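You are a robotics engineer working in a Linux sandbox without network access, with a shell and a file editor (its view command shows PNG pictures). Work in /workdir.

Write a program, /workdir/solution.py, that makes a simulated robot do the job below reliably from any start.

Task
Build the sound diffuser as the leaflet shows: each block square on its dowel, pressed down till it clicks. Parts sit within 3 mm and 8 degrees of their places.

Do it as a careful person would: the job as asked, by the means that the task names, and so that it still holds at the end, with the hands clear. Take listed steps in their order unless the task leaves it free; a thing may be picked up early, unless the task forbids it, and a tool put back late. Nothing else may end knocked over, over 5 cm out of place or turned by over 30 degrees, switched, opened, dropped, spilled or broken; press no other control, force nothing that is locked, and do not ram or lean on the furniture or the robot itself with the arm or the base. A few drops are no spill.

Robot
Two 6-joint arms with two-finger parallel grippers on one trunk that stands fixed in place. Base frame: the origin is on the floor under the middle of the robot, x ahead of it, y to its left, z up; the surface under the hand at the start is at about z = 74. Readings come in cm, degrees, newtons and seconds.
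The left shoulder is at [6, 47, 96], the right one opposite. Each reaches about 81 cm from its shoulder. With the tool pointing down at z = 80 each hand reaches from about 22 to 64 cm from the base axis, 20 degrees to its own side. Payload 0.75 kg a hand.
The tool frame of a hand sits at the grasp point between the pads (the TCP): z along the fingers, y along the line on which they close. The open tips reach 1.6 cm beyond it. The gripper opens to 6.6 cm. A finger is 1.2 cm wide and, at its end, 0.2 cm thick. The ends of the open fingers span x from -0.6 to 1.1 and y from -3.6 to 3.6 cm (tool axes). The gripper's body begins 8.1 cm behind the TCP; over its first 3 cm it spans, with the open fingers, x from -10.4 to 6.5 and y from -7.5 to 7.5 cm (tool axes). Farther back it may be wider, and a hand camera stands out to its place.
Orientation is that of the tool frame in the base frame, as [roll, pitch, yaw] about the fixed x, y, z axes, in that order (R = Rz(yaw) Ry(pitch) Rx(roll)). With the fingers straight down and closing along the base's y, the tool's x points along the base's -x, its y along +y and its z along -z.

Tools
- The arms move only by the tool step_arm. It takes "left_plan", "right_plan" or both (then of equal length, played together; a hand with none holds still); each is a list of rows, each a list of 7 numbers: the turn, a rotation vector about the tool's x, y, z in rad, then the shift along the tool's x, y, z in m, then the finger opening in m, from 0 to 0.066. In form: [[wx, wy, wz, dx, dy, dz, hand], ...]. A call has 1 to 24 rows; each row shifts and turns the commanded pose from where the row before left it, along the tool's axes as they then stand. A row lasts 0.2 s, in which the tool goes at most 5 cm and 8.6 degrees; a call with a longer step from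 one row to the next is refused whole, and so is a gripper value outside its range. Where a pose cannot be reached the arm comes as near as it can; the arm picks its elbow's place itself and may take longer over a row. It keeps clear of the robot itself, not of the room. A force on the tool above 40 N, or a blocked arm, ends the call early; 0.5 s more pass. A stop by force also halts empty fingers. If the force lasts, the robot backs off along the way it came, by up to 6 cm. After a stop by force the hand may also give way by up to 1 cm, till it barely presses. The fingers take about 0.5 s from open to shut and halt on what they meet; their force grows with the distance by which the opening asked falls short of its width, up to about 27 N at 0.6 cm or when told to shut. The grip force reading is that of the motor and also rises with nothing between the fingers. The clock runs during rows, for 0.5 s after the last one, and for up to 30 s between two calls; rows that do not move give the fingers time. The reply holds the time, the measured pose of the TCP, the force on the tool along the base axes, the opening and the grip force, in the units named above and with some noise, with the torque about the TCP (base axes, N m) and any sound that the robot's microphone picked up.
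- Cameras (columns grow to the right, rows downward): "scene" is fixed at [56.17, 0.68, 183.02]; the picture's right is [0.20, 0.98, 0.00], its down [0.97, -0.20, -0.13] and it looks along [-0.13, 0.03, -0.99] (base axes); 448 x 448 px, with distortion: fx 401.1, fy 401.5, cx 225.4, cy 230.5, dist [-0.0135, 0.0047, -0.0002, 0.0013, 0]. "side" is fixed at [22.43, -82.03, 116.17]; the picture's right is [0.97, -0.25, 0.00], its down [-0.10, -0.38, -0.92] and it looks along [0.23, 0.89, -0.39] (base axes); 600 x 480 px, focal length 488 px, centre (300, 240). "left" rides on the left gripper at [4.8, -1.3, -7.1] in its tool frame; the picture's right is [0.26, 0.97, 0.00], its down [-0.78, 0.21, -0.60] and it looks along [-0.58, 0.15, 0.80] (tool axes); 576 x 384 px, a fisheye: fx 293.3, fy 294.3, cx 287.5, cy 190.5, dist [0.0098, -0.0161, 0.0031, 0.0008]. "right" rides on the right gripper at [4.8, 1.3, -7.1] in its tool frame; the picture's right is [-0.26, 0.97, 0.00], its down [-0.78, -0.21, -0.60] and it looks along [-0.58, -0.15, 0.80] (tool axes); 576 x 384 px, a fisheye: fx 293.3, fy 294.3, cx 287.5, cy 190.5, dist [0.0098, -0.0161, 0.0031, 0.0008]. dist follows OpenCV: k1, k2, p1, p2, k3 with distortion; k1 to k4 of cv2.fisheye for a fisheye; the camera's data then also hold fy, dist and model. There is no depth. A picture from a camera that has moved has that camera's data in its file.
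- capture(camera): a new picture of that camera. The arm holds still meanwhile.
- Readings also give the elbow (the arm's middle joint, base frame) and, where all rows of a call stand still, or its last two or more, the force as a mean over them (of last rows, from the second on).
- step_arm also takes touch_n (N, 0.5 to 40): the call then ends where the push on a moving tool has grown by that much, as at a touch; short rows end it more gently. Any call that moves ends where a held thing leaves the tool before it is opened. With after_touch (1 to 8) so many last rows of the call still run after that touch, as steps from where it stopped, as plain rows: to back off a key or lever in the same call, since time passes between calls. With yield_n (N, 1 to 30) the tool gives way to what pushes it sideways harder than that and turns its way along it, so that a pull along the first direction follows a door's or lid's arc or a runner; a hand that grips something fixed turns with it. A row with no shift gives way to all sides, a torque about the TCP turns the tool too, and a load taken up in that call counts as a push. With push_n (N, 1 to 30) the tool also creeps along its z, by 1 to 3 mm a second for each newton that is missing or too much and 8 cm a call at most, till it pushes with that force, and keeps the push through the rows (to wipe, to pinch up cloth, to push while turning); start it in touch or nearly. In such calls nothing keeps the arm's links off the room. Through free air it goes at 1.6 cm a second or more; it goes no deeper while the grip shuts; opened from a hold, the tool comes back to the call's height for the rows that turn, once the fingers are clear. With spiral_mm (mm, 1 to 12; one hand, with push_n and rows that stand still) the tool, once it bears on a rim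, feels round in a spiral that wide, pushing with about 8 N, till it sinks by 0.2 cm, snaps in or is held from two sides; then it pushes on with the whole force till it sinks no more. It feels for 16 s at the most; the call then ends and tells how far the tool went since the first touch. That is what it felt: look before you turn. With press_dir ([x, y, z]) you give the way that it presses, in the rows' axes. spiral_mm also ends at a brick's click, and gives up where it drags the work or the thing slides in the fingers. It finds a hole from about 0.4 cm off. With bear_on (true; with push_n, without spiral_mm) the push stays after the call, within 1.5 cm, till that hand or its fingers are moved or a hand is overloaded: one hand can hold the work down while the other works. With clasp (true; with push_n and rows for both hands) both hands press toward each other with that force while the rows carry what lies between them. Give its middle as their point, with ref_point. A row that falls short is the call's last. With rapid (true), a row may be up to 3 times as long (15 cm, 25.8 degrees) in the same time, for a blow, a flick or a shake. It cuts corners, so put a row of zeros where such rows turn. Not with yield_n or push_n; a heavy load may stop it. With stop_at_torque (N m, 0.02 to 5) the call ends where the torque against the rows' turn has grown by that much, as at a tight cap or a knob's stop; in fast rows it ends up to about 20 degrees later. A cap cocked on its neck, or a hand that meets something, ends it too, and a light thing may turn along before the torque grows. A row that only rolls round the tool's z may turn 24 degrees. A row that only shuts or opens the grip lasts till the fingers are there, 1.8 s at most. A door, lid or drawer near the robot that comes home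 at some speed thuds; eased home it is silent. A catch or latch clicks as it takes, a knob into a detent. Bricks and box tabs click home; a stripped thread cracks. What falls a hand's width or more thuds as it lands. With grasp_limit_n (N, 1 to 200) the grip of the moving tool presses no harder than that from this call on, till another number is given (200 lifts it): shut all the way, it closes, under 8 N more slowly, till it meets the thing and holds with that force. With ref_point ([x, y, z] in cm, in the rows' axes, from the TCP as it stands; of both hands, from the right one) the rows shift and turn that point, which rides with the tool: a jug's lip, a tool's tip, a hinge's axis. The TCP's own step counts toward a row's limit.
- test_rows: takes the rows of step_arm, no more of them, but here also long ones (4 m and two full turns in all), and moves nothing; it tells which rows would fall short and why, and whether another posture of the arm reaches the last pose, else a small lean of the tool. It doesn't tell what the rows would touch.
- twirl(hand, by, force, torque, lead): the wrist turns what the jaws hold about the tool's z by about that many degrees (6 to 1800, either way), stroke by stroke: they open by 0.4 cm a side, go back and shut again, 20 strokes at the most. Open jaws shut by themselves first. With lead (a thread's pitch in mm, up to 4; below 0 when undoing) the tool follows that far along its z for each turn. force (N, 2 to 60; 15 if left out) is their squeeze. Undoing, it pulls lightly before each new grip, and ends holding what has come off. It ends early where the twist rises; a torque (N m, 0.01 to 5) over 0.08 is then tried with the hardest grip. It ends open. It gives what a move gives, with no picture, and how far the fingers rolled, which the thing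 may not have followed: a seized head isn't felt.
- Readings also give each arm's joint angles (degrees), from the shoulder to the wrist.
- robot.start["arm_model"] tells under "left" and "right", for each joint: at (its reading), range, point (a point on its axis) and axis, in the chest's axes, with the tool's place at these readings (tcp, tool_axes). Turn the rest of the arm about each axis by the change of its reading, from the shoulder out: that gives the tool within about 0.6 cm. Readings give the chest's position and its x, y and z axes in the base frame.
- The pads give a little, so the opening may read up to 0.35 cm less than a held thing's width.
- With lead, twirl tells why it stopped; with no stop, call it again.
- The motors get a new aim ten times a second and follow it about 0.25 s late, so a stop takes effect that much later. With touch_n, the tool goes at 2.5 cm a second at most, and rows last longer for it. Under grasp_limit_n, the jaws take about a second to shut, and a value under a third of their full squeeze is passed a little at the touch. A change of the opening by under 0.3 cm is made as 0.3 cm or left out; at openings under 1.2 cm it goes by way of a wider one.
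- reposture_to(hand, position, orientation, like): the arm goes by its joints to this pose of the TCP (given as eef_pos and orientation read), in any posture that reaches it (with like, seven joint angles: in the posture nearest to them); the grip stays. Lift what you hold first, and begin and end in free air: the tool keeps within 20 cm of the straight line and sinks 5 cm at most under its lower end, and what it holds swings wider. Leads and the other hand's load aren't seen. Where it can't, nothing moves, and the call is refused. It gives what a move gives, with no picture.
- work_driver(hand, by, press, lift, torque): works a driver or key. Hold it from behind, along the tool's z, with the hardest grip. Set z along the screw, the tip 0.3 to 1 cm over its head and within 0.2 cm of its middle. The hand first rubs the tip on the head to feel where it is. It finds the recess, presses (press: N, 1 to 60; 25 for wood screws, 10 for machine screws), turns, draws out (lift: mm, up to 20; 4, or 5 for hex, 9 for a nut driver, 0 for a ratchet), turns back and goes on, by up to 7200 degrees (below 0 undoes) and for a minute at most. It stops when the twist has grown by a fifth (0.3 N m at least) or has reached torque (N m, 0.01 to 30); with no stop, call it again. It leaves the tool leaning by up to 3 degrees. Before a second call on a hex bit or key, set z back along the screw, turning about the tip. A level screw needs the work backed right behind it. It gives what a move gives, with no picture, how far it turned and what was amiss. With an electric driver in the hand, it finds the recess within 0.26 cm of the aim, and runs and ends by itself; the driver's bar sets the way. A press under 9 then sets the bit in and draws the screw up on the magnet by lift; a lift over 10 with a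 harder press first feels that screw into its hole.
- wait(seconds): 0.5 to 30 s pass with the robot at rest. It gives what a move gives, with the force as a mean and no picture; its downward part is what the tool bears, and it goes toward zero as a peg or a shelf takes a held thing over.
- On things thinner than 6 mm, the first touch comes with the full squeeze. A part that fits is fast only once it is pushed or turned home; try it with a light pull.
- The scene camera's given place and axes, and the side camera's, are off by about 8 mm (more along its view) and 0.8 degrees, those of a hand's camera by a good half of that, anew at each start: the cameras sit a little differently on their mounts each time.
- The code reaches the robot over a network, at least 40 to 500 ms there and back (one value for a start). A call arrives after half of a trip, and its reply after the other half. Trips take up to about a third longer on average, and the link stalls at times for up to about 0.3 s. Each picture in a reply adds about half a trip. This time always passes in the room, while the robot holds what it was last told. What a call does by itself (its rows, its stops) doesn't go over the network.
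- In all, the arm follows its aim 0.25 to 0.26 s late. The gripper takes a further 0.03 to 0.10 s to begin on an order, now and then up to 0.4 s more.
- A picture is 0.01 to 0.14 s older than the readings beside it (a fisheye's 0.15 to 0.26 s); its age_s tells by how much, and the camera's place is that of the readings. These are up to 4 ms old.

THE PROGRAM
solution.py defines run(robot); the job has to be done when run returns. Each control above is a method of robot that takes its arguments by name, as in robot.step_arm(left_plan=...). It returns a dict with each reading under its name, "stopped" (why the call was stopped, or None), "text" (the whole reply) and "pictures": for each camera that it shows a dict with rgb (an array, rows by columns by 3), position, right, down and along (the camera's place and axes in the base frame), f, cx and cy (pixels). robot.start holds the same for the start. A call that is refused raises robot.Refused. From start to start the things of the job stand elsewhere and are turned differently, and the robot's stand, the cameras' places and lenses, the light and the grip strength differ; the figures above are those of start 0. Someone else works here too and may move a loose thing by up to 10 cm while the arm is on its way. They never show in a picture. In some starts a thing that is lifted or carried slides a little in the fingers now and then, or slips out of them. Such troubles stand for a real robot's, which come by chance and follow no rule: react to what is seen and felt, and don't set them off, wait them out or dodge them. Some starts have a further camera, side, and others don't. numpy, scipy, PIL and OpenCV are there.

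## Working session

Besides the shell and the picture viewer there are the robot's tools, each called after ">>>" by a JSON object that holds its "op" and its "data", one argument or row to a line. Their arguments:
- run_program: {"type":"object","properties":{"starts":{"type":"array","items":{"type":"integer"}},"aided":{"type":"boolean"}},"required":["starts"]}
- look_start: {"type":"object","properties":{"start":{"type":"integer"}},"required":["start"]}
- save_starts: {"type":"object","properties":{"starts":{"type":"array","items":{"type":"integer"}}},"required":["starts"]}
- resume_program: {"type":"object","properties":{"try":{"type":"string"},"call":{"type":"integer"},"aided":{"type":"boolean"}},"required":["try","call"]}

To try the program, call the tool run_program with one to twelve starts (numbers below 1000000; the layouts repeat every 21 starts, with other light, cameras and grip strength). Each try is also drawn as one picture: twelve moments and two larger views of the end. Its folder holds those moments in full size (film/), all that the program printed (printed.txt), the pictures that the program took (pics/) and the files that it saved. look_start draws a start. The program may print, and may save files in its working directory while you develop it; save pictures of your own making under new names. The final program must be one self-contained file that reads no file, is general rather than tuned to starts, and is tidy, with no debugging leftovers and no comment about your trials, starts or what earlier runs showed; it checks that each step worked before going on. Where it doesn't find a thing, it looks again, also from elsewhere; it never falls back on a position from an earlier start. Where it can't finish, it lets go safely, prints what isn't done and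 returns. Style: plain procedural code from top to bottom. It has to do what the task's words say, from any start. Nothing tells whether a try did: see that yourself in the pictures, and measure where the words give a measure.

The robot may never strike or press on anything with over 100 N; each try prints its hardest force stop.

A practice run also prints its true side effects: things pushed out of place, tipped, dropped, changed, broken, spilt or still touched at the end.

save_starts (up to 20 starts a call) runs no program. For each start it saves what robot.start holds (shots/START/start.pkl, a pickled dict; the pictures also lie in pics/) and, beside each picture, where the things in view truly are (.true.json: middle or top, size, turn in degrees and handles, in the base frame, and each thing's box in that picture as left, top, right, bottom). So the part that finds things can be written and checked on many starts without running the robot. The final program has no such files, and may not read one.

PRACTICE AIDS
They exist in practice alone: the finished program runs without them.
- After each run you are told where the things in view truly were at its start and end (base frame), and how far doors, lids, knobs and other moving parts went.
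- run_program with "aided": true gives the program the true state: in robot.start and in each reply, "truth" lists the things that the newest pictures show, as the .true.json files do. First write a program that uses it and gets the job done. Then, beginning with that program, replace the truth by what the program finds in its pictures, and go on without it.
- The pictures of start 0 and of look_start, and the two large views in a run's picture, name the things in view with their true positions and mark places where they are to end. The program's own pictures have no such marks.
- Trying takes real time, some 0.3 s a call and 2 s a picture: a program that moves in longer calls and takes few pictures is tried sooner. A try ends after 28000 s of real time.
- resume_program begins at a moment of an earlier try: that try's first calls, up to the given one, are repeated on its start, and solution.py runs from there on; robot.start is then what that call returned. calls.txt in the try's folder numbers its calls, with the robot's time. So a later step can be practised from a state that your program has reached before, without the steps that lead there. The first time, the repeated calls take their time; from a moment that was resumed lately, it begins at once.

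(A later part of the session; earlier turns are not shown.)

>>> {"op": "run_program", "data": {
  "starts": [200,201,202,203,204,205,206,207,208,209,210,211]
}}

```text
start 200: the program ran to its end; ended at 1192 s after 828 calls; force stops 0; side effects: none; picture: runs/019_start200/film.png
truly, at the start (base frame, cm): diffuser board middle [49.5, 7.0, 74.6], turned -90.0 degrees; cream diffuser block middle [32.5, 20.6, 75.2], turned -119.0 degrees; cream diffuser block middle [37.9, -11.8, 75.2], turned 96.0 degrees; cream diffuser block middle [50.8, -19.5, 75.2], turned 69.0 degrees; cream diffuser block middle [33.1, 2.5, 75.2], turned 64.0 degrees; orange diffuser block middle [32.7, 30.9, 76.0], turned -41.0 degrees; orange diffuser block middle [62.2, 35.2, 76.0], turned -12.0 degrees; orange diffuser block middle [31.8, 10.6, 76.0], turned -156.0 degrees; orange diffuser block middle [46.2, -11.8, 76.0], turned -74.0 degrees; teal diffuser block middle [49.8, 23.9, 76.0], turned -145.0 degrees; teal diffuser block middle [43.3, -25.6, 76.0], turned 86.0 degrees; teal diffuser block middle [59.5, 23.9, 76.0], turned -66.0 degrees; teal diffuser block middle [54.3, -7.7, 76.0], turned -174.0 degrees; brown diffuser block middle [40.5, 23.7, 76.0], turned 86.0 degrees; brown diffuser block middle [44.5, 35.9, 76.0], turned 92.0 degrees; brown diffuser block middle [68.0, -19.9, 76.0], turned 22.0 degrees
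truly, at the end (base frame, cm): diffuser board middle [49.3, 7.1, 74.6], turned -90.0 degrees; cream diffuser block middle [54.3, 9.3, 76.5], turned -179.0 degrees; cream diffuser block middle [41.8, 5.0, 76.5], turned 2.0 degrees; cream diffuser block middle [41.7, 13.4, 76.5], turned 0.0 degrees; cream diffuser block middle [46.0, 0.8, 76.5], turned 90.0 degrees; orange diffuser block middle [41.8, 0.8, 77.7], turned -180.0 degrees; orange diffuser block middle [45.9, 9.2, 77.7], turned -180.0 degrees; orange diffuser block middle [50.1, 13.4, 77.7], turned 91.0 degrees; orange diffuser block middle [54.4, 0.9, 77.7], turned -180.0 degrees; teal diffuser block middle [54.3, 13.5, 79.0], turned 90.0 degrees; teal diffuser block middle [50.2, 0.8, 79.0], turned -179.0 degrees; teal diffuser block middle [41.7, 9.2, 79.0], turned -180.0 degrees; teal diffuser block middle [46.0, 5.0, 79.0], turned -180.0 degrees; brown diffuser block middle [50.1, 9.2, 80.2], turned 91.0 degrees; brown diffuser block middle [54.4, 5.1, 80.2], turned 91.0 degrees; brown diffuser block middle [45.9, 13.4, 80.2], turned 91.0 degrees
home 15 setbacks None clock 1191.3 looks 183

start 201: the program ran to its end; ended at 1075 s after 888 calls; force stops 0; side effects: none; picture: runs/019_start201/film.png
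truly, at the start (base frame, cm): diffuser board middle [49.5, -3.0, 74.6], turned -90.0 degrees; cream diffuser block middle [41.7, 28.3, 75.2], turned -25.0 degrees; cream diffuser block middle [47.7, -31.0, 75.2], turned -88.0 degrees; cream diffuser block middle [33.8, -28.9, 75.2], turned -125.0 degrees; cream diffuser block middle [34.9, -4.3, 75.2], turned 2.0 degrees; orange diffuser block middle [31.5, 25.4, 76.0], turned 176.0 degrees; orange diffuser block middle [54.6, 13.7, 76.0], turned 127.0 degrees; orange diffuser block middle [31.8, 15.3, 76.0], turned -139.0 degrees; orange diffuser block middle [42.4, -21.9, 76.0], turned -151.0 degrees; teal diffuser block middle [44.3, 37.2, 76.0], turned 163.0 degrees; teal diffuser block middle [31.2, -10.5, 76.0], turned -3.0 degrees; teal diffuser block middle [45.7, 18.8, 76.0], turned -72.0 degrees; teal diffuser block middle [52.8, -17.5, 76.0], turned -16.0 degrees; brown diffuser block middle [68.1, 25.4, 76.0], turned -4.0 degrees; brown diffuser block middle [33.4, 4.8, 76.0], turned -52.0 degrees; brown diffuser block middle [63.8, -34.8, 76.0], turned 115.0 degrees
truly, at the end (base frame, cm): diffuser board middle [49.6, -3.2, 74.6], turned -92.0 degrees; cream diffuser block middle [42.4, 3.4, 76.5], turned -2.0 degrees; cream diffuser block middle [42.0, -5.0, 76.5], turned -2.0 degrees; cream diffuser block middle [54.8, -1.3, 76.5], turned 87.0 degrees; cream diffuser block middle [46.0, -9.4, 76.5], turned -2.0 degrees; orange diffuser block middle [46.4, -1.0, 77.7], turned 178.0 degrees; orange diffuser block middle [41.8, -9.2, 77.7], turned -93.0 degrees; orange diffuser block middle [54.4, -9.7, 77.7], turned -92.0 degrees; orange diffuser block middle [50.7, 3.1, 77.7], turned -92.0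 degrees; teal diffuser block middle [54.9, 2.9, 79.0], turned 177.0 degrees; teal diffuser block middle [50.2, -9.5, 79.0], turned -92.0 degrees; teal diffuser block middle [42.2, -0.8, 79.0], turned 177.0 degrees; teal diffuser block middle [46.2, -5.2, 79.0], turned 88.0 degrees; brown diffuser block middle [46.5, 3.2, 80.2], turned 88.0 degrees; brown diffuser block middle [50.6, -1.1, 80.2], turned 87.0 degrees; brown diffuser block middle [54.6, -5.5, 80.2], turned -92.0 degrees
home 15 setbacks 1 clock 1075.0 looks 202

start 202: the program ran to its end; ended at 987 s after 788 calls; force stops 0; side effects: none; picture: runs/019_start202/film.png
truly, at the start (base frame, cm): diffuser board middle [49.5, -3.0, 74.6], turned -90.0 degrees; cream diffuser block middle [33.8, 3.2, 75.2], turned -59.0 degrees; cream diffuser block middle [34.9, -4.5, 75.2], turned -80.0 degrees; cream diffuser block middle [36.5, -29.6, 75.2], turned -51.0 degrees; cream diffuser block middle [31.1, -12.2, 75.2], turned 155.0 degrees; orange diffuser block middle [42.0, 36.7, 76.0], turned 61.0 degrees; orange diffuser block middle [33.2, 10.9, 76.0], turned 138.0 degrees; orange diffuser block middle [52.5, 11.6, 76.0], turned -57.0 degrees; orange diffuser block middle [42.2, -18.0, 76.0], turned 71.0 degrees; teal diffuser block middle [33.0, 22.6, 76.0], turned -79.0 degrees; teal diffuser block middle [32.8, -21.3, 76.0], turned -157.0 degrees; teal diffuser block middle [52.5, 23.3, 76.0], turned 80.0 degrees; teal diffuser block middle [50.8, -19.8, 76.0], turned 106.0 degrees; brown diffuser block middle [41.6, 18.3, 76.0], turned -72.0 degrees; brown diffuser block middle [61.7, 26.4, 76.0], turned 91.0 degrees; brown diffuser block middle [48.8, -34.5, 76.0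], turned 107.0 degrees
truly, at the end (base frame, cm): diffuser board middle [49.7, -2.7, 74.6], turned -90.0 degrees; cream diffuser block middle [42.1, 3.5, 76.5], turned 90.0 degrees; cream diffuser block middle [54.8, -0.6, 76.5], turned -89.0 degrees; cream diffuser block middle [42.2, -4.9, 76.5], turned -90.0 degrees; cream diffuser block middle [46.4, -9.1, 76.5], turned 90.0 degrees; orange diffuser block middle [50.5, 3.6, 77.7], turned 90.0 degrees; orange diffuser block middle [46.4, -0.7, 77.7], turned -180.0 degrees; orange diffuser block middle [42.2, -9.1, 77.7], turned -89.0 degrees; orange diffuser block middle [54.8, -9.0, 77.7], turned -180.0 degrees; teal diffuser block middle [46.4, -4.9, 79.0], turned 90.0 degrees; teal diffuser block middle [50.6, -9.0, 79.0], turned -90.0 degrees; teal diffuser block middle [54.7, 3.6, 79.0], turned 90.0 degrees; teal diffuser block middle [42.2, -0.7, 79.0], turned -89.0 degrees; brown diffuser block middle [46.3, 3.5, 80.2], turned 91.0 degrees; brown diffuser block middle [50.6, -0.6, 80.2], turned 90.0 degrees; brown diffuser block middle [54.8, -4.8, 80.2], turned -178.0 degrees
home 15 setbacks None clock 986.5 looks 176

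start 203: the program ran to its end; ended at 1036 s after 856 calls; force stops 0; side effects: none; picture: runs/019_start203/film.png
truly, at the start (base frame, cm): diffuser board middle [46.1, -3.6, 74.6], turned -99.0 degrees; cream diffuser block middle [39.5, 13.6, 75.2], turned 91.0 degrees; cream diffuser block middle [37.2, -25.9, 75.2], turned -85.0 degrees; cream diffuser block middle [36.5, -19.0, 75.2], turned 91.0 degrees; cream diffuser block middle [71.6, -29.9, 75.2], turned -47.0 degrees; orange diffuser block middle [53.0, 20.4, 76.0], turned 177.0 degrees; orange diffuser block middle [56.5, 27.6, 76.0], turned -7.0 degrees; orange diffuser block middle [30.7, 27.7, 76.0], turned 113.0 degrees; orange diffuser block middle [30.0, -14.1, 76.0], turned -106.0 degrees; teal diffuser block middle [39.8, 22.9, 76.0], turned 3.0 degrees; teal diffuser block middle [51.2, -20.8, 76.0], turned 179.0 degrees; teal diffuser block middle [60.5, 18.2, 76.0], turned 78.0 degrees; teal diffuser block middle [29.5, -35.6, 76.0], turned 99.0 degrees; brown diffuser block middle [72.9, 29.4, 76.0], turned 98.0 degrees; brown diffuser block middle [39.6, 33.6, 76.0], turned -157.0 degrees; brown diffuser block middle [46.2, -32.1, 76.0], turned 83.0 degrees
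truly, at the end (base frame, cm): diffuser board middle [46.1, -3.5, 74.6], turned -98.0 degrees; cream diffuser block middle [39.6, 3.8, 76.5], turned 82.0 degrees; cream diffuser block middle [38.4, -4.5, 76.5], turned -98.0 degrees; cream diffuser block middle [51.5, -2.2, 76.5], turned 81.0 degrees; cream diffuser block middle [41.9, -9.3, 76.5], turned -98.0 degrees; orange diffuser block middle [43.2, -1.0, 77.7], turned 172.0 degrees; orange diffuser block middle [50.2, -10.5, 77.7], turned -99.0 degrees; orange diffuser block middle [37.8, -8.7, 77.7], turned 171.0 degrees; orange diffuser block middle [47.9, 2.6, 77.7], turned -99.0 degrees; teal diffuser block middle [39.0, -0.4, 79.0], turned 172.0 degrees; teal diffuser block middle [52.1, 1.9, 79.0], turned -98.0 degrees; teal diffuser block middle [46.1, -9.9, 79.0], turned 82.0 degrees; teal diffuser block middle [42.5, -5.1, 79.0], turned -98.0 degrees; brown diffuser block middle [43.8, 3.2, 80.2], turned 172.0 degrees; brown diffuser block middle [47.3, -1.6, 80.2], turned 80.0 degrees; brown diffuser block middle [50.9, -6.4, 80.2], turned -99.0 degrees
home 15 setbacks 1 clock 1035.8 looks 191

start 204: the program ran to its end; ended at 1200 s after 843 calls; force stops 0; side effects: none; picture: runs/019_start204/film.png
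truly, at the start (base frame, cm): diffuser board middle [46.9, 6.3, 74.6], turned -79.0 degrees; cream diffuser block middle [36.1, 40.2, 75.2], turned -102.0 degrees; cream diffuser block middle [46.0, -25.0, 75.2], turned -32.0 degrees; cream diffuser block middle [34.2, -15.7, 75.2], turned -177.0 degrees; cream diffuser block middle [35.7, -24.3, 75.2], turned -179.0 degrees; orange diffuser block middle [49.9, 25.5, 76.0], turned 19.0 degrees; orange diffuser block middle [32.4, 24.2, 76.0], turned 69.0 degrees; orange diffuser block middle [40.3, 24.4, 76.0], turned -56.0 degrees; orange diffuser block middle [42.3, -16.2, 76.0], turned -21.0 degrees; teal diffuser block middle [44.6, 34.6, 76.0], turned -99.0 degrees; teal diffuser block middle [55.6, -24.8, 76.0], turned 122.0 degrees; teal diffuser block middle [67.1, 36.7, 76.0], turned 25.0 degrees; teal diffuser block middle [55.0, -10.1, 76.0], turned -20.0 degrees; brown diffuser block middle [56.8, 24.1, 79.0], turned -101.0 degrees; brown diffuser block middle [58.8, 31.6, 79.0], turned -91.0 degrees; brown diffuser block middle [67.7, -18.8, 76.0], turned 139.0 degrees
truly, at the end (base frame, cm): diffuser board middle [46.5, 7.0, 74.6], turned -79.0 degrees; cream diffuser block middle [44.4, 0.2, 76.5], turned 11.0 degrees; cream diffuser block middle [37.9, 11.8, 76.5], turned 101.0 degrees; cream diffuser block middle [51.1, 10.1, 76.5], turned -169.0 degrees; cream diffuser block middle [39.5, 3.6, 76.5], turned -79.0 degrees; orange diffuser block middle [46.2, 13.4, 77.7], turned 100.0 degrees; orange diffuser block middle [52.7, 1.8, 77.7], turned 101.0 degrees; orange diffuser block middle [40.3, -0.6, 77.7], turned -169.0 degrees; orange diffuser block middle [42.8, 8.5, 77.7], turned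 101.0 degrees; teal diffuser block middle [43.6, 4.3, 79.0], turned 101.0 degrees; teal diffuser block middle [48.5, 1.0, 79.0], turned -168.0 degrees; teal diffuser block middle [38.7, 7.7, 79.0], turned -169.0 degrees; teal diffuser block middle [50.3, 14.2, 79.0], turned -169.0 degrees; brown diffuser block middle [46.9, 9.3, 80.2], turned 11.0 degrees; brown diffuser block middle [51.9, 5.9, 80.2], turned -79.0 degrees; brown diffuser block middle [42.0, 12.6, 80.2], turned 101.0 degrees
home 15 setbacks 1 clock 1200.0 looks 185

start 205: the program ran to its end; ended at 1149 s after 713 calls; force stops 0; side effects: none; picture: runs/019_start205/film.png
truly, at the start (base frame, cm): diffuser board middle [44.5, 2.0, 74.6], turned -90.0 degrees; cream diffuser block middle [31.9, 18.9, 75.2], turned 77.0 degrees; cream diffuser block middle [28.1, 2.5, 75.2], turned -83.0 degrees; cream diffuser block middle [39.8, -28.0, 75.2], turned -148.0 degrees; cream diffuser block middle [37.0, -12.6, 75.2], turned 176.0 degrees; orange diffuser block middle [54.8, 18.7, 76.0], turned -135.0 degrees; orange diffuser block middle [28.7, 31.5, 76.0], turned 83.0 degrees; orange diffuser block middle [40.3, 34.2, 76.0], turned -70.0 degrees; orange diffuser block middle [39.9, -20.0, 76.0], turned 169.0 degrees; teal diffuser block middle [52.2, -12.0, 76.0], turned 156.0 degrees; teal diffuser block middle [28.8, -30.4, 76.0], turned 75.0 degrees; teal diffuser block middle [63.2, 30.2, 76.0], turned 162.0 degrees; teal diffuser block middle [30.3, -18.1, 76.0], turned -95.0 degrees; brown diffuser block middle [42.9, 24.9, 76.0], turned -169.0 degrees; brown diffuser block middle [50.8, 35.2, 76.0], turned 58.0 degrees; brown diffuser block middle [53.8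, -23.1, 76.0], turned -170.0 degrees
truly, at the end (base frame, cm): diffuser board middle [44.7, 1.6, 74.6], turned -90.0 degrees; cream diffuser block middle [49.8, 3.7, 76.5], turned -180.0 degrees; cream diffuser block middle [37.2, 7.9, 76.5], turned -90.0 degrees; cream diffuser block middle [37.2, -0.5, 76.5], turned -179.0 degrees; cream diffuser block middle [41.4, -4.7, 76.5], turned 90.0 degrees; orange diffuser block middle [45.6, 7.9, 77.7], turned 90.0 degrees; orange diffuser block middle [41.4, 3.7, 77.7], turned 180.0 degrees; orange diffuser block middle [37.2, -4.7, 77.7], turned 180.0 degrees; orange diffuser block middle [49.8, -4.7, 77.7], turned -89.0 degrees; teal diffuser block middle [37.2, 3.7, 79.0], turned -180.0 degrees; teal diffuser block middle [41.4, -0.5, 79.0], turned -89.0 degrees; teal diffuser block middle [49.8, 7.9, 79.0], turned 180.0 degrees; teal diffuser block middle [45.6, -4.7, 79.0], turned -89.0 degrees; brown diffuser block middle [49.8, -0.5, 80.2], turned 90.0 degrees; brown diffuser block middle [45.6, 3.7, 80.2], turned 91.0 degrees; brown diffuser block middle [41.4, 7.9, 80.2], turned -179.0 degrees
home 15 setbacks None clock 1147.8 looks 152

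start 206: the program ran to its end; ended at 971 s after 826 calls; force stops 0; side effects: none; picture: runs/019_start206/film.png
truly, at the start (base frame, cm): diffuser board middle [49.5, 2.0, 74.6], turned -90.0 degrees; cream diffuser block middle [57.2, 29.4, 75.2], turned 57.0 degrees; cream diffuser block middle [31.8, 6.0, 75.2], turned -175.0 degrees; cream diffuser block middle [32.9, -13.7, 75.2], turned 174.0 degrees; cream diffuser block middle [31.7, -2.1, 75.2], turned -59.0 degrees; orange diffuser block middle [51.1, 20.8, 76.0], turned -79.0 degrees; orange diffuser block middle [34.0, 15.2, 76.0], turned -80.0 degrees; orange diffuser block middle [42.8, 16.8, 76.0], turned -100.0 degrees; orange diffuser block middle [31.8, -22.6, 76.0], turned 135.0 degrees; teal diffuser block middle [47.5, 29.2, 76.0], turned -13.0 degrees; teal diffuser block middle [49.1, -13.7, 76.0], turned 46.0 degrees; teal diffuser block middle [59.8, 37.7, 76.0], turned -4.0 degrees; teal diffuser block middle [54.3, -23.4, 76.0], turned -80.0 degrees; brown diffuser block middle [42.1, 39.8, 76.0], turned -143.0 degrees; brown diffuser block middle [66.6, 29.4, 76.0], turned 73.0 degrees; brown diffuser block middle [43.7, -27.9, 76.0], turned -176.0 degrees
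truly, at the end (base frame, cm): diffuser board middle [49.2, 1.8, 74.6], turned -89.0 degrees; cream diffuser block middle [41.6, 7.9, 76.5], turned -179.0 degrees; cream diffuser block middle [46.1, -4.6, 76.5], turned 92.0 degrees; cream diffuser block middle [41.8, -0.5, 76.5], turned -179.0 degrees; cream diffuser block middle [54.3, 4.0, 76.5], turned 91.0 degrees; orange diffuser block middle [50.0, 8.1, 77.7], turned 91.0 degrees; orange diffuser block middle [45.9, 3.8, 77.7], turned -179.0 degrees; orange diffuser block middle [41.9, -4.6, 77.7], turned -90.0 degrees; orange diffuser block middle [54.5, -4.4, 77.7], turned -179.0 degrees; teal diffuser block middle [54.2, 8.2, 79.0], turned 91.0 degrees; teal diffuser block middle [50.3, -4.5, 79.0], turned -89.0 degrees; teal diffuser block middle [41.7, 3.7, 79.0], turned -179.0 degrees; teal diffuser block middle [46.0, -0.4, 79.0], turned -179.0 degrees; brown diffuser block middle [50.1, 3.9, 80.2], turned 91.0 degrees; brown diffuser block middle [45.8, 8.0, 80.2], turned 91.0 degrees; brown diffuser block middle [54.4, -0.2, 80.2], turned -178.0 degrees
home 15 setbacks None clock 971.3 looks 184

start 207: the program ran to its end; ended at 1015 s after 881 calls; force stops 0; side effects: none; picture: runs/019_start207/film.png
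truly, at the start (base frame, cm): diffuser board middle [49.5, 12.0, 74.6], turned -90.0 degrees; cream diffuser block middle [57.0, 36.3, 75.2], turned 99.0 degrees; cream diffuser block middle [46.6, -12.3, 75.2], turned 45.0 degrees; cream diffuser block middle [56.2, -17.2, 75.2], turned 172.0 degrees; cream diffuser block middle [51.7, -2.9, 75.2], turned -137.0 degrees; orange diffuser block middle [45.3, 35.6, 76.0], turned 85.0 degrees; orange diffuser block middle [31.3, 3.6, 76.0], turned 80.0 degrees; orange diffuser block middle [32.3, 37.7, 76.0], turned -165.0 degrees; orange diffuser block middle [58.4, -6.9, 76.0], turned -95.0 degrees; teal diffuser block middle [67.1, 37.8, 76.0], turned -58.0 degrees; teal diffuser block middle [32.1, 17.4, 76.0], turned -6.0 degrees; teal diffuser block middle [37.2, 29.5, 76.0], turned -150.0 degrees; teal diffuser block middle [31.7, -7.1, 76.0], turned -48.0 degrees; brown diffuser block middle [55.1, 26.8, 76.0], turned 148.0 degrees; brown diffuser block middle [55.8, 48.0, 76.0], turned 168.0 degrees; brown diffuser block middle [41.6, -1.2, 76.0], turned 162.0 degrees
truly, at the end (base frame, cm): diffuser board middle [49.6, 11.3, 74.6], turned -90.0 degrees; cream diffuser block middle [54.7, 13.4, 76.5], turned -180.0 degrees; cream diffuser block middle [42.1, 9.2, 76.5], turned 90.0 degrees; cream diffuser block middle [46.3, 5.0, 76.5], turned -89.0 degrees; cream diffuser block middle [42.1, 17.6, 76.5], turned 90.0 degrees; orange diffuser block middle [54.7, 5.0, 77.7], turned 180.0 degrees; orange diffuser block middle [50.5, 17.6, 77.7], turned 0.0 degrees; orange diffuser block middle [46.3, 13.4, 77.7], turned 179.0 degrees; orange diffuser block middle [42.1, 5.0, 77.7], turned -90.0 degrees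; teal diffuser block middle [42.1, 13.4, 79.0], turned 180.0 degrees; teal diffuser block middle [46.3, 9.2, 79.0], turned 179.0 degrees; teal diffuser block middle [54.7, 17.6, 79.0], turned 179.0 degrees; teal diffuser block middle [50.5, 5.0, 79.0], turned -91.0 degrees; brown diffuser block middle [50.5, 13.4, 80.2], turned 179.0 degrees; brown diffuser block middle [54.7, 9.2, 80.2], turned 89.0 degrees; brown diffuser block middle [46.3, 17.6, 80.2], turned 90.0 degrees
home 15 setbacks None clock 1015.1 looks 189

start 208: the program ran to its end; ended at 1099 s after 851 calls; force stops 0; side effects: none; picture: runs/019_start208/film.png
truly, at the start (base frame, cm): diffuser board middle [49.5, 12.0, 74.6], turned -90.0 degrees; cream diffuser block middle [50.4, 26.5, 75.2], turned 104.0 degrees; cream diffuser block middle [44.9, -13.1, 75.2], turned 161.0 degrees; cream diffuser block middle [31.0, -12.4, 75.2], turned -56.0 degrees; cream diffuser block middle [32.6, 7.9, 75.2], turned -166.0 degrees; orange diffuser block middle [59.1, 36.8, 76.0], turned 162.0 degrees; orange diffuser block middle [71.3, 41.9, 76.0], turned 93.0 degrees; orange diffuser block middle [58.8, 26.4, 76.0], turned -67.0 degrees; orange diffuser block middle [58.8, -7.2, 76.0], turned -121.0 degrees; teal diffuser block middle [29.7, 45.1, 76.0], turned -2.0 degrees; teal diffuser block middle [44.0, -3.1, 76.0], turned 163.0 degrees; teal diffuser block middle [39.8, 45.8, 76.0], turned 77.0 degrees; teal diffuser block middle [36.4, -19.8, 76.0], turned 82.0 degrees; brown diffuser block middle [50.0, 47.2, 76.0], turned -35.0 degrees; brown diffuser block middle [36.3, 30.2, 76.0], turned 101.0 degrees; brown diffuser block middle [34.1, -2.8, 76.0],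 turned 87.0 degrees
truly, at the end (base frame, cm): diffuser board middle [49.0, 11.8, 74.6], turned -90.0 degrees; cream diffuser block middle [54.1, 14.0, 76.5], turned -90.0 degrees; cream diffuser block middle [41.5, 18.1, 76.5], turned -89.0 degrees; cream diffuser block middle [41.6, 9.7, 76.5], turned 0.0 degrees; cream diffuser block middle [45.8, 5.5, 76.5], turned -90.0 degrees; orange diffuser block middle [54.2, 5.6, 77.7], turned -179.0 degrees; orange diffuser block middle [45.7, 13.9, 77.7], turned -180.0 degrees; orange diffuser block middle [49.9, 18.2, 77.7], turned 180.0 degrees; orange diffuser block middle [41.6, 5.5, 77.7], turned -91.0 degrees; teal diffuser block middle [41.5, 13.9, 79.0], turned -180.0 degrees; teal diffuser block middle [54.1, 18.2, 79.0], turned 90.0 degrees; teal diffuser block middle [45.8, 9.7, 79.0], turned 180.0 degrees; teal diffuser block middle [50.0, 5.6, 79.0], turned -90.0 degrees; brown diffuser block middle [49.9, 14.0, 80.2], turned 91.0 degrees; brown diffuser block middle [54.2, 9.8, 80.2], turned 89.0 degrees; brown diffuser block middle [45.7, 18.1, 80.2], turned 1.0 degrees
home 15 setbacks 1 clock 1098.7 looks 189

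start 209: the program ran to its end; ended at 1370 s after 841 calls; force stops 0; side effects: none; picture: runs/019_start209/film.png
truly, at the start (base frame, cm): diffuser board middle [49.5, -3.0, 74.6], turned -90.0 degrees; cream diffuser block middle [33.1, 15.8, 75.2], turned 98.0 degrees; cream diffuser block middle [31.8, 8.6, 75.2], turned -67.0 degrees; cream diffuser block middle [31.4, -8.8, 75.2], turned 133.0 degrees; cream diffuser block middle [51.0, -29.3, 75.2], turned -28.0 degrees; orange diffuser block middle [30.2, 28.7, 76.0], turned 102.0 degrees; orange diffuser block middle [40.5, 12.4, 76.0], turned -121.0 degrees; orange diffuser block middle [65.0, 22.5, 76.0], turned 66.0 degrees; orange diffuser block middle [58.7, -18.4, 76.0], turned 49.0 degrees; teal diffuser block middle [41.6, 34.6, 76.0], turned -110.0 degrees; teal diffuser block middle [69.5, -31.4, 76.0], turned 93.0 degrees; teal diffuser block middle [57.4, 34.5, 76.0], turned 159.0 degrees; teal diffuser block middle [42.4, -20.7, 76.0], turned 164.0 degrees; brown diffuser block middle [54.3, 18.7, 76.0], turned -129.0 degrees; brown diffuser block middle [42.7, 22.2, 76.0], turned -134.0 degrees; brown diffuser block middle [33.2, -29.9, 76.0], turned -170.0 degrees
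truly, at the end (base frame, cm): diffuser board middle [48.7, -3.4, 74.6], turned -90.0 degrees; cream diffuser block middle [41.2, 2.9, 76.5], turned -180.0 degrees; cream diffuser block middle [45.4, -9.7, 76.5], turned 0.0 degrees; cream diffuser block middle [53.8, -1.3, 76.5], turned 179.0 degrees; cream diffuser block middle [41.2, -5.5, 76.5], turned 0.0 degrees; orange diffuser block middle [53.8, -9.7, 77.7], turned -91.0 degrees; orange diffuser block middle [49.6, 2.9, 77.7], turned 179.0 degrees; orange diffuser block middle [41.2, -9.7, 77.7], turned -90.0 degrees; orange diffuser block middle [45.4, -1.3, 77.7], turned 180.0 degrees; teal diffuser block middle [53.8, 2.9, 79.0], turned 89.0 degrees; teal diffuser block middle [45.4, -5.5, 79.0], turned -1.0 degrees; teal diffuser block middle [49.6, -9.7, 79.0], turned -90.0 degrees; teal diffuser block middle [41.2, -1.3, 79.0], turned -180.0 degrees; brown diffuser block middle [45.4, 2.9, 80.2], turned 90.0 degrees; brown diffuser block middle [49.6, -1.3, 80.2], turned 90.0 degrees; brown diffuser block middle [53.8, -5.5, 80.2], turned -179.0 degrees
home 15 setbacks 1 clock 1369.5 looks 191

start 210: the program ran to its end; ended at 1102 s after 855 calls; force stops 0; side effects: none; picture: runs/019_start210/film.png
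truly, at the start (base frame, cm): diffuser board middle [42.7, 4.4, 74.6], turned 87.0 degrees; cream diffuser block middle [35.7, 18.4, 75.2], turned -78.0 degrees; cream diffuser block middle [33.8, -11.7, 75.2], turned -101.0 degrees; cream diffuser block middle [34.9, -29.9, 75.2], turned 162.0 degrees; cream diffuser block middle [47.6, -28.6, 75.2], turned 134.0 degrees; orange diffuser block middle [34.1, 26.0, 76.0], turned -125.0 degrees; orange diffuser block middle [56.0, 21.7, 76.0], turned 171.0 degrees; orange diffuser block middle [44.7, 22.9, 76.0], turned -23.0 degrees; orange diffuser block middle [44.7, -11.0, 76.0], turned 59.0 degrees; teal diffuser block middle [56.9, 33.9, 76.0], turned -8.0 degrees; teal diffuser block middle [33.4, -20.4, 76.0], turned -67.0 degrees; teal diffuser block middle [61.1, 10.5, 76.0], turned 64.0 degrees; teal diffuser block middle [71.2, -25.0, 76.0], turned -13.0 degrees; brown diffuser block middle [58.9, -7.9, 76.0], turned 55.0 degrees; brown diffuser block middle [34.3, 36.1, 76.0], turned 130.0 degrees; brown diffuser block middle [48.9, -19.6, 76.0], turned 24.0 degrees
truly, at the end (base frame, cm): diffuser board middle [42.9, 3.9, 74.6], turned 87.0 degrees; cream diffuser block middle [50.5, 5.6, 76.5], turned 178.0 degrees; cream diffuser block middle [50.1, -2.8, 76.5], turned 87.0 degrees; cream diffuser block middle [37.7, 2.1, 76.5], turned -4.0 degrees; cream diffuser block middle [46.5, 10.0, 76.5], turned 177.0 degrees; orange diffuser block middle [46.1, 1.6, 77.7], turned 87.0 degrees; orange diffuser block middle [41.7, -2.3, 77.7], turned 177.0 degrees; orange diffuser block middle [50.7, 9.8, 77.7], turned 86.0 degrees; orange diffuser block middle [38.2, 10.5, 77.7], turned 88.0 degrees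; teal diffuser block middle [46.3, 5.8, 79.0], turned 86.0 degrees; teal diffuser block middle [50.3, 1.4, 79.0], turned -94.0 degrees; teal diffuser block middle [42.3, 10.3, 79.0], turned 177.0 degrees; teal diffuser block middle [37.5, -2.1, 79.0], turned 177.0 degrees; brown diffuser block middle [37.9, 6.3, 80.2], turned 177.0 degrees; brown diffuser block middle [41.9, 1.9, 80.2], turned 88.0 degrees; brown diffuser block middle [45.9, -2.5, 80.2], turned -93.0 degrees
home 15 setbacks None clock 1101.6 looks 192

start 211: the program ran to its end; ended at 1083 s after 905 calls; force stops 0; side effects: none; picture: runs/019_start211/film.png
truly, at the start (base frame, cm): diffuser board middle [39.4, -4.1, 74.6], turned -92.0 degrees; cream diffuser block middle [41.0, 14.7, 75.2], turned 27.0 degrees; cream diffuser block middle [48.6, -20.5, 75.2], turned -81.0 degrees; cream diffuser block middle [42.0, -27.2, 75.2], turned 39.0 degrees; cream diffuser block middle [31.9, -20.8, 75.2], turned -13.0 degrees; orange diffuser block middle [57.1, 9.2, 76.0], turned -73.0 degrees; orange diffuser block middle [32.7, 23.0, 76.0], turned -100.0 degrees; orange diffuser block middle [48.6, 14.9, 76.0], turned 129.0 degrees; orange diffuser block middle [61.4, -20.7, 76.0], turned 66.0 degrees; teal diffuser block middle [31.9, 15.8, 76.0], turned 14.0 degrees; teal diffuser block middle [53.0, -28.1, 76.0], turned -6.0 degrees; teal diffuser block middle [59.8, 19.8, 76.0], turned 19.0 degrees; teal diffuser block middle [57.6, -1.6, 76.0], turned 50.0 degrees; brown diffuser block middle [58.4, 32.4, 76.0], turned 103.0 degrees; brown diffuser block middle [42.6, 25.5, 76.0], turned -4.0 degrees; brown diffuser block middle [72.9, -30.3, 76.0], turned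 12.0 degrees
truly, at the end (base frame, cm): diffuser board middle [39.2, -4.4, 74.6], turned -93.0 degrees; cream diffuser block middle [35.6, -10.5, 76.5], turned 88.0 degrees; cream diffuser block middle [31.6, -6.1, 76.5], turned -2.0 degrees; cream diffuser block middle [44.4, -2.5, 76.5], turned -3.0 degrees; cream diffuser block middle [32.0, 2.2, 76.5], turned -92.0 degrees; orange diffuser block middle [31.4, -10.3, 77.7], turned -92.0 degrees; orange diffuser block middle [40.4, 1.9, 77.7], turned 87.0 degrees; orange diffuser block middle [36.0, -2.1, 77.7], turned -2.0 degrees; orange diffuser block middle [44.0, -10.9, 77.7], turned -92.0 degrees; teal diffuser block middle [44.6, 1.7, 79.0], turned 176.0 degrees; teal diffuser block middle [31.8, -2.0, 79.0], turned -93.0 degrees; teal diffuser block middle [35.8, -6.3, 79.0], turned -92.0 degrees; teal diffuser block middle [39.8, -10.7, 79.0], turned -93.0 degrees; brown diffuser block middle [40.2, -2.3, 80.2], turned 87.0 degrees; brown diffuser block middle [44.2, -6.7, 80.2], turned -92.0 degrees; brown diffuser block middle [36.2, 2.0, 80.2], turned 178.0 degrees
home 15 setbacks None clock 1083.3 looks 207
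```

```bash
cd /workdir && ls runs/019_start200 | grep -v '^k[0-9]' ; ls runs/019_start200/film; python3 ev.py runs/019_* | cut -c1-220
```

```text
calls.txt
film
film.png
log.pkl
out.txt
pics
printed.txt
solution.py
00_0s.png
01_48s.png
02_107s.png
03_166s.png
04_280s.png
05_416s.png
06_550s.png
07_635s.png
08_825s.png
09_964s.png
10_1186s.png
11_1192s.png
019_start200 | home 15 setbacks None clock 1191.3 looks 183 |  | slips 0 hauls 0 seeks 0 noclick 1
019_start201 | home 15 setbacks 1 clock 1075.0 looks 202 |  | slips 0 hauls 0 seeks 0 noclick 0
       {'the orange block is not as it was': 1}
019_start202 | home 15 setbacks None clock 986.5 looks 176 |  | slips 0 hauls 0 seeks 0 noclick 0
019_start203 | home 15 setbacks 1 clock 1035.8 looks 191 |  | slips 1 hauls 1 seeks 0 noclick 0
       {'the left arm was stopped': 1}
019_start204 | home 15 setbacks 1 clock 1200.0 looks 185 |  | slips 0 hauls 1 seeks 0 noclick 1
       {'the fingers met something': 1}
019_start205 | home 15 setbacks None clock 1147.8 looks 152 |  | slips 0 hauls 0 seeks 0 noclick 0
019_start206 | home 15 setbacks None clock 971.3 looks 184 |  | slips 0 hauls 1 seeks 0 noclick 0
019_start207 | home 15 setbacks None clock 1015.1 looks 189 |  | slips 0 hauls 0 seeks 0 noclick 0
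019_start208 | home 15 setbacks 1 clock 1098.7 looks 189 |  | slips 1 hauls 1 seeks 1 noclick 1
       {'the left arm was stopped': 1}
019_start209 | home 15 setbacks 1 clock 1369.5 looks 191 |  | slips 0 hauls 2 seeks 1 noclick 1
       {'the cream block is not as it was': 1}
019_start210 | home 15 setbacks None clock 1101.6 looks 192 |  | slips 0 hauls 1 seeks 0 noclick 1
019_start211 | home 15 setbacks None clock 1083.3 looks 207 |  | slips 0 hauls 0 seeks 0 noclick 2
```

View /workdir/runs/019_start210/film.png

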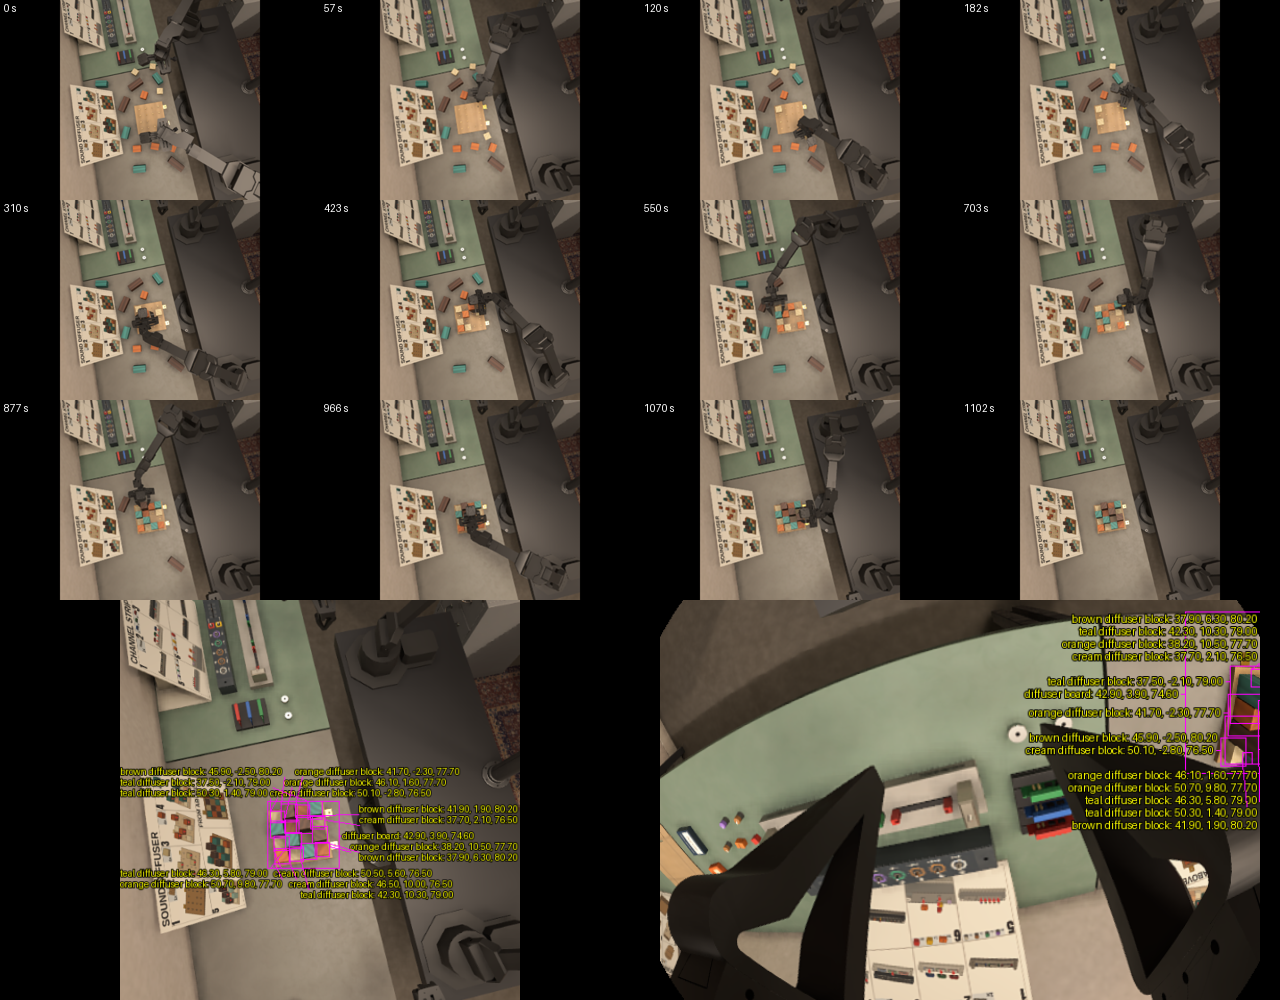

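```bash
cd /workdir && for s in 201 204 206 209 210; do echo "=== $s"; grep -n -B4 -A6 -E "SETBACK|HAUL" runs/019_start$s/out.txt | grep -v "held \|travel" | cut -c1-230 | head -34; done
```

```text
=== 201
270-      WRONG [('orange', None, ([31.39, 25.49, 76.  ]), ([91.,  8.]), 0.0, 1487.0)]
271-        try orange [(0.35, 754, ([30.92, 20.26, 76.5 ]), False), (0.95, 862, ([30.32, 19.5 , 76.  ]), False)]
272-      [61] left known 16 right 2 vague [] wrong [] sup 106/115
273:SETBACK the orange block is not as it was 321.2
274-      [62] scene known 16 right 14 vague [] wrong [] sup 231/253
275-  holes [(([30.31, 19.53, 76.  ]), 0.4128445182096231)]
277-      [63] left known 16 right 7 vague [] wrong [] sup 298/311
278-  FETCH (2, 1) orange [30.18 19.63 76.  ] [-1.    0.08  0.  ] cost 5.8 left grip [ 0.8  -0.    0.35] [-1.  0.  0.] [-0.  0. -1.] onward 0.2 clock 333.5
=== 204
502-  FETCH (3, 1) teal [67.24 36.95 76.  ] [0.9  0.43 0.  ] cost 10.2 left grip [-0.8  0.  -2.8] [ 1. -0. -0.] [ 0. -0.  1.] onward 0.0 clock 837.8
504-      [131] left known 16 right 3 vague [] wrong [] sup 227/235
505-    hover miss [-2.7  3.2  3.2  0.3 -0.5  0.3] moved [-0.3 -0.4 -0.  -0.  -0.  -0.1] True
506:SETBACK the fingers met something 850.0
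507-      [132] scene known 16 right 7 vague [] wrong [] sup 72/77
508-  FETCH (3, 1) teal [67.22 36.9  76.  ] [0.9  0.43 0.  ] cost inf left grip [0.35 0.   0.8 ] [ 0.  0. -1.] [-1.  0. -0.] onward 0.0 clock 853.2
509-  FETCH (3, 1) teal [67.22 36.9  76.  ] [0.9  0.43 0.  ] cost 12.8 left grip [-0.8  0.  -2.8] [ 1. -0. -0.] [ 0. -0.  1.] onward 0.0 clock 853.2
511-      [133] left known 16 right 3 vague [] wrong [] sup 222/227
512-    hover miss [ 3.1  0.7  6.   0.2 -0.5  0.4] moved [ 2.3  0.2 -0.   0.  -0.   0.1] True
--
647-      [165] left known 16 right 9 vague [] wrong [] sup 301/320
648-      [166] scene known 16 right 9 vague [] wrong [] sup 120/132
649-  FETCH (2, 0) brown [ 67.85 -18.89  76.  ] [-0.75  0.66 -0.  ] cost inf left grip [0.35 0.   0.8 ] [ 0.  0. -1.] [-1.  0. -0.] onward 0.3 clock 1074.5
650-  FETCH (2, 0) brown [ 67.85 -18.89  76.  ] [-0.75  0.66 -0.  ] cost inf left grip [0.35 0.   0.8 ] [ 0.  0. -1.] [-1.  0. -0.] onward 0.3 clock 1074.5
651:  HAUL [ 67.85 -18.89  76.  ] [-0.75  0.66 -0.  ] cost 5.7 ('right', 'grip', ([-0.93,  0.41,  0.97]), ([ 0.74, -0.36, -0.57]), ([ 0.31,  0.93, -0.18]), 6.6)
654-      [167] right known 16 right 1 vague [] wrong [] sup 134/134
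655-    hover miss [ 1.4 -3.7  0.2 -0.  -0.2 -0.2] moved [-1.4 -0.8 -0.   0.  -0.  -0.2] True
656-    grip miss [ 1.2 -3.6  1.2 -0.1 -0.   0.1] [-6.1 -3.6  1.7]
657-      [168] right known 15 right 0 vague [] wrong [] sup 0/0
=== 206
665-      [164] left known 16 right 8 vague [] wrong [] sup 263/266
666-      [165] scene known 16 right 7 vague [] wrong [] sup 83/93
667-  FETCH (2, 0) brown [67.01 28.94 76.  ] [0.3  0.95 0.  ] cost inf left grip [0.35 0.   0.8 ] [ 0.  0. -1.] [-1.  0. -0.] onward 0.4 clock 877.2
668-  FETCH (2, 0) brown [67.01 28.94 76.  ] [0.3  0.95 0.  ] cost inf left grip [0.35 0.   0.8 ] [ 0.  0. -1.] [-1.  0. -0.] onward 0.4 clock 877.2
669:  HAUL [67.01 28.94 76.  ] [0.3  0.95 0.  ] cost 2.6 ('left', 'grip', ([ 1.39, -0.37, -0.35]), ([-0.95,  0.31, -0.  ]), ([ 0.31,  0.95, -0.  ]), 6.6)
671-      [166] left known 16 right 5 vague [0, 5] wrong [] sup 197/216
672-    hover miss [-1.5  3.4  0.4  0.7  0.3 -0.4] moved [-0.1 -0.3 -0.  -0.   0.  -0.1] True
673-    grip miss [ 1.1  0.4  0.3  0.   0.  -0.2] [-8.   2.2  0.8]
674-      [167] left known 15 right 3 vague [] wrong [] sup 31/35
675-    hold change [0. 0. 0. 0. 0. 0.] False (0, 0, 0) width 4.11
=== 209
27-  FETCH (0, 1) cream [32.17  9.   75.25] [ 0. -0.  1.] cost 7.1 right grip [-0.   -0.32  1.01] [ 0.    0.71 -0.71] [-0.   -0.71 -0.71] onward 6.5 clock 51.4
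29-      WRONG [('cream', None, ([32.17,  9.  , 75.25]), ([97., 10.]), 253.0, 1357.0)]
30-      [11] right known 15 right 5 vague [] wrong [] sup 140/147
31:SETBACK the cream block is not as it was 61.5
32-        try cream [(0.45, 14, ([58.8, -7.6, 76. ]), True)]
33-      [12] scene known 15 right 14 vague [] wrong [] sup 232/248
34-  SEEK ['cream']
36-        try cream [(0.92, 52, ([29.34,  2.37, 75.25]), False)]
37-      [13] scene known 16 right 16 vague [] wrong [] sup 272/289
--
295-      [74] right known 16 right 10 vague [4] wrong [] sup 344/396
296-      [75] scene known 16 right 12 vague [14] wrong [] sup 200/218
297-  FETCH (3, 3) orange [65.05 23.14 76.  ] [ 0.37  0.93 -0.  ] cost inf left grip [0.35 0.   0.8 ] [ 0.  0. -1.] [-1.  0. -0.] onward 0.1 clock 534.0
298-  FETCH (3, 3) orange [65.05 23.14 76.  ] [ 0.37  0.93 -0.  ] cost inf left grip [0.35 0.   0.8 ] [ 0.  0. -1.] [-1.  0. -0.] onward 0.1 clock 534.0
299:  HAUL [65.05 23.14 76.  ] [ 0.37  0.93 -0.  ] cost 0.1 ('left', 'grip', ([ 1.23, -0.21,  0.  ]), ([-0.9 ,  0.44, -0.  ]), ([ 0., -0.,  1.]), 6.6)
302-      [76] left known 16 right 1 vague [] wrong [] sup 100/101
303-    hover miss [ 0.4  1.9  4.9 -0.2 -0.9 -2.1] moved [-2.5 -0.4 -0.  -0.  -0.  -1.9] True
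304-    grip miss [ 0.1  6.1 -1.4  0.4  0.1  0.1] [2.1 0.6 1.2]
305-      [77] left known 15 right 0 vague [] wrong [] sup 0/0
--
531-      [128] right known 16 right 13 vague [] wrong [] sup 454/487
532-      [129] scene known 16 right 11 vague [] wrong [] sup 148/168
533-  FETCH (2, 2) teal [ 69.68 -31.34  76.  ] [-0.05  1.    0.  ] cost inf left grip [0.35 0.   0.8 ] [ 0.  0. -1.] [-1.  0. -0.] onward 0.3 clock 937.3
534-  FETCH (2, 2) teal [ 69.68 -31.34  76.  ] [-0.05  1.    0.  ] cost inf left grip [0.35 0.   0.8 ] [ 0.  0. -1.] [-1.  0. -0.] onward 0.3 clock 937.3
535:  HAUL [ 69.68 -31.34  76.  ] [-0.05  1.    0.  ] cost 3.2 ('right', 'grip', ([-1.29,  0.34, -0.61]), ([ 0.93, -0.3 ,  0.22]), ([-0.31, -0.95, -0.  ]), 6.6)
537-      [130] right known 16 right 1 vague [] wrong [] sup 118/123
538-    hover miss [ 1.9 -1.1  7.  -0.5 -1.3  0.2] moved [-1.4 -0.1  0.  -0.  -0.   0.1] True
539-    grip miss [-1.5 -0.8  0.4 -0.3 -0.1  0.1] [-8.4 -1.   1.1]
540-      [131] right known 15 right 0 vague [] wrong [] sup 0/0
541-    hold change [0. 0. 0. 0. 0. 0.] False (0, 0, 0) width 4.03
=== 210
481-      [125] right known 16 right 11 vague [] wrong [] sup 353/382
482-      [126] scene known 16 right 13 vague [] wrong [] sup 170/177
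483-  FETCH (1, 3) teal [61.82 10.18 76.  ] [0.44 0.9  0.  ] cost inf left grip [0.35 0.   0.8 ] [ 0.  0. -1.] [-1.  0. -0.] onward 0.0 clock 722.2
484-  FETCH (1, 3) teal [61.82 10.18 76.  ] [0.44 0.9  0.  ] cost inf left grip [0.35 0.   0.8 ] [ 0.  0. -1.] [-1.  0. -0.] onward 0.0 clock 722.2
485:  HAUL [61.82 10.18 76.  ] [0.44 0.9  0.  ] cost 5.2 ('left', 'grip', ([-1.13,  0.44,  2.2 ]), ([ 0.85, -0.36, -0.38]), ([ 0.31,  0.93, -0.18]), 6.6)
488-      [127] left known 16 right 5 vague [] wrong [] sup 272/296
489-    hover miss [ 4.3 -0.6 10.7 -0.6 -1.3  0.2] moved [-0.1  0.  -0.  -0.  -0.   0.2] True
490-    grip miss [ 1.4  1.6  2.5 -0.3 -0.3  0.1] [-9.   3.6  0.7]
491-      [128] left known 15 right 3 vague [] wrong [] sup 116/132
```

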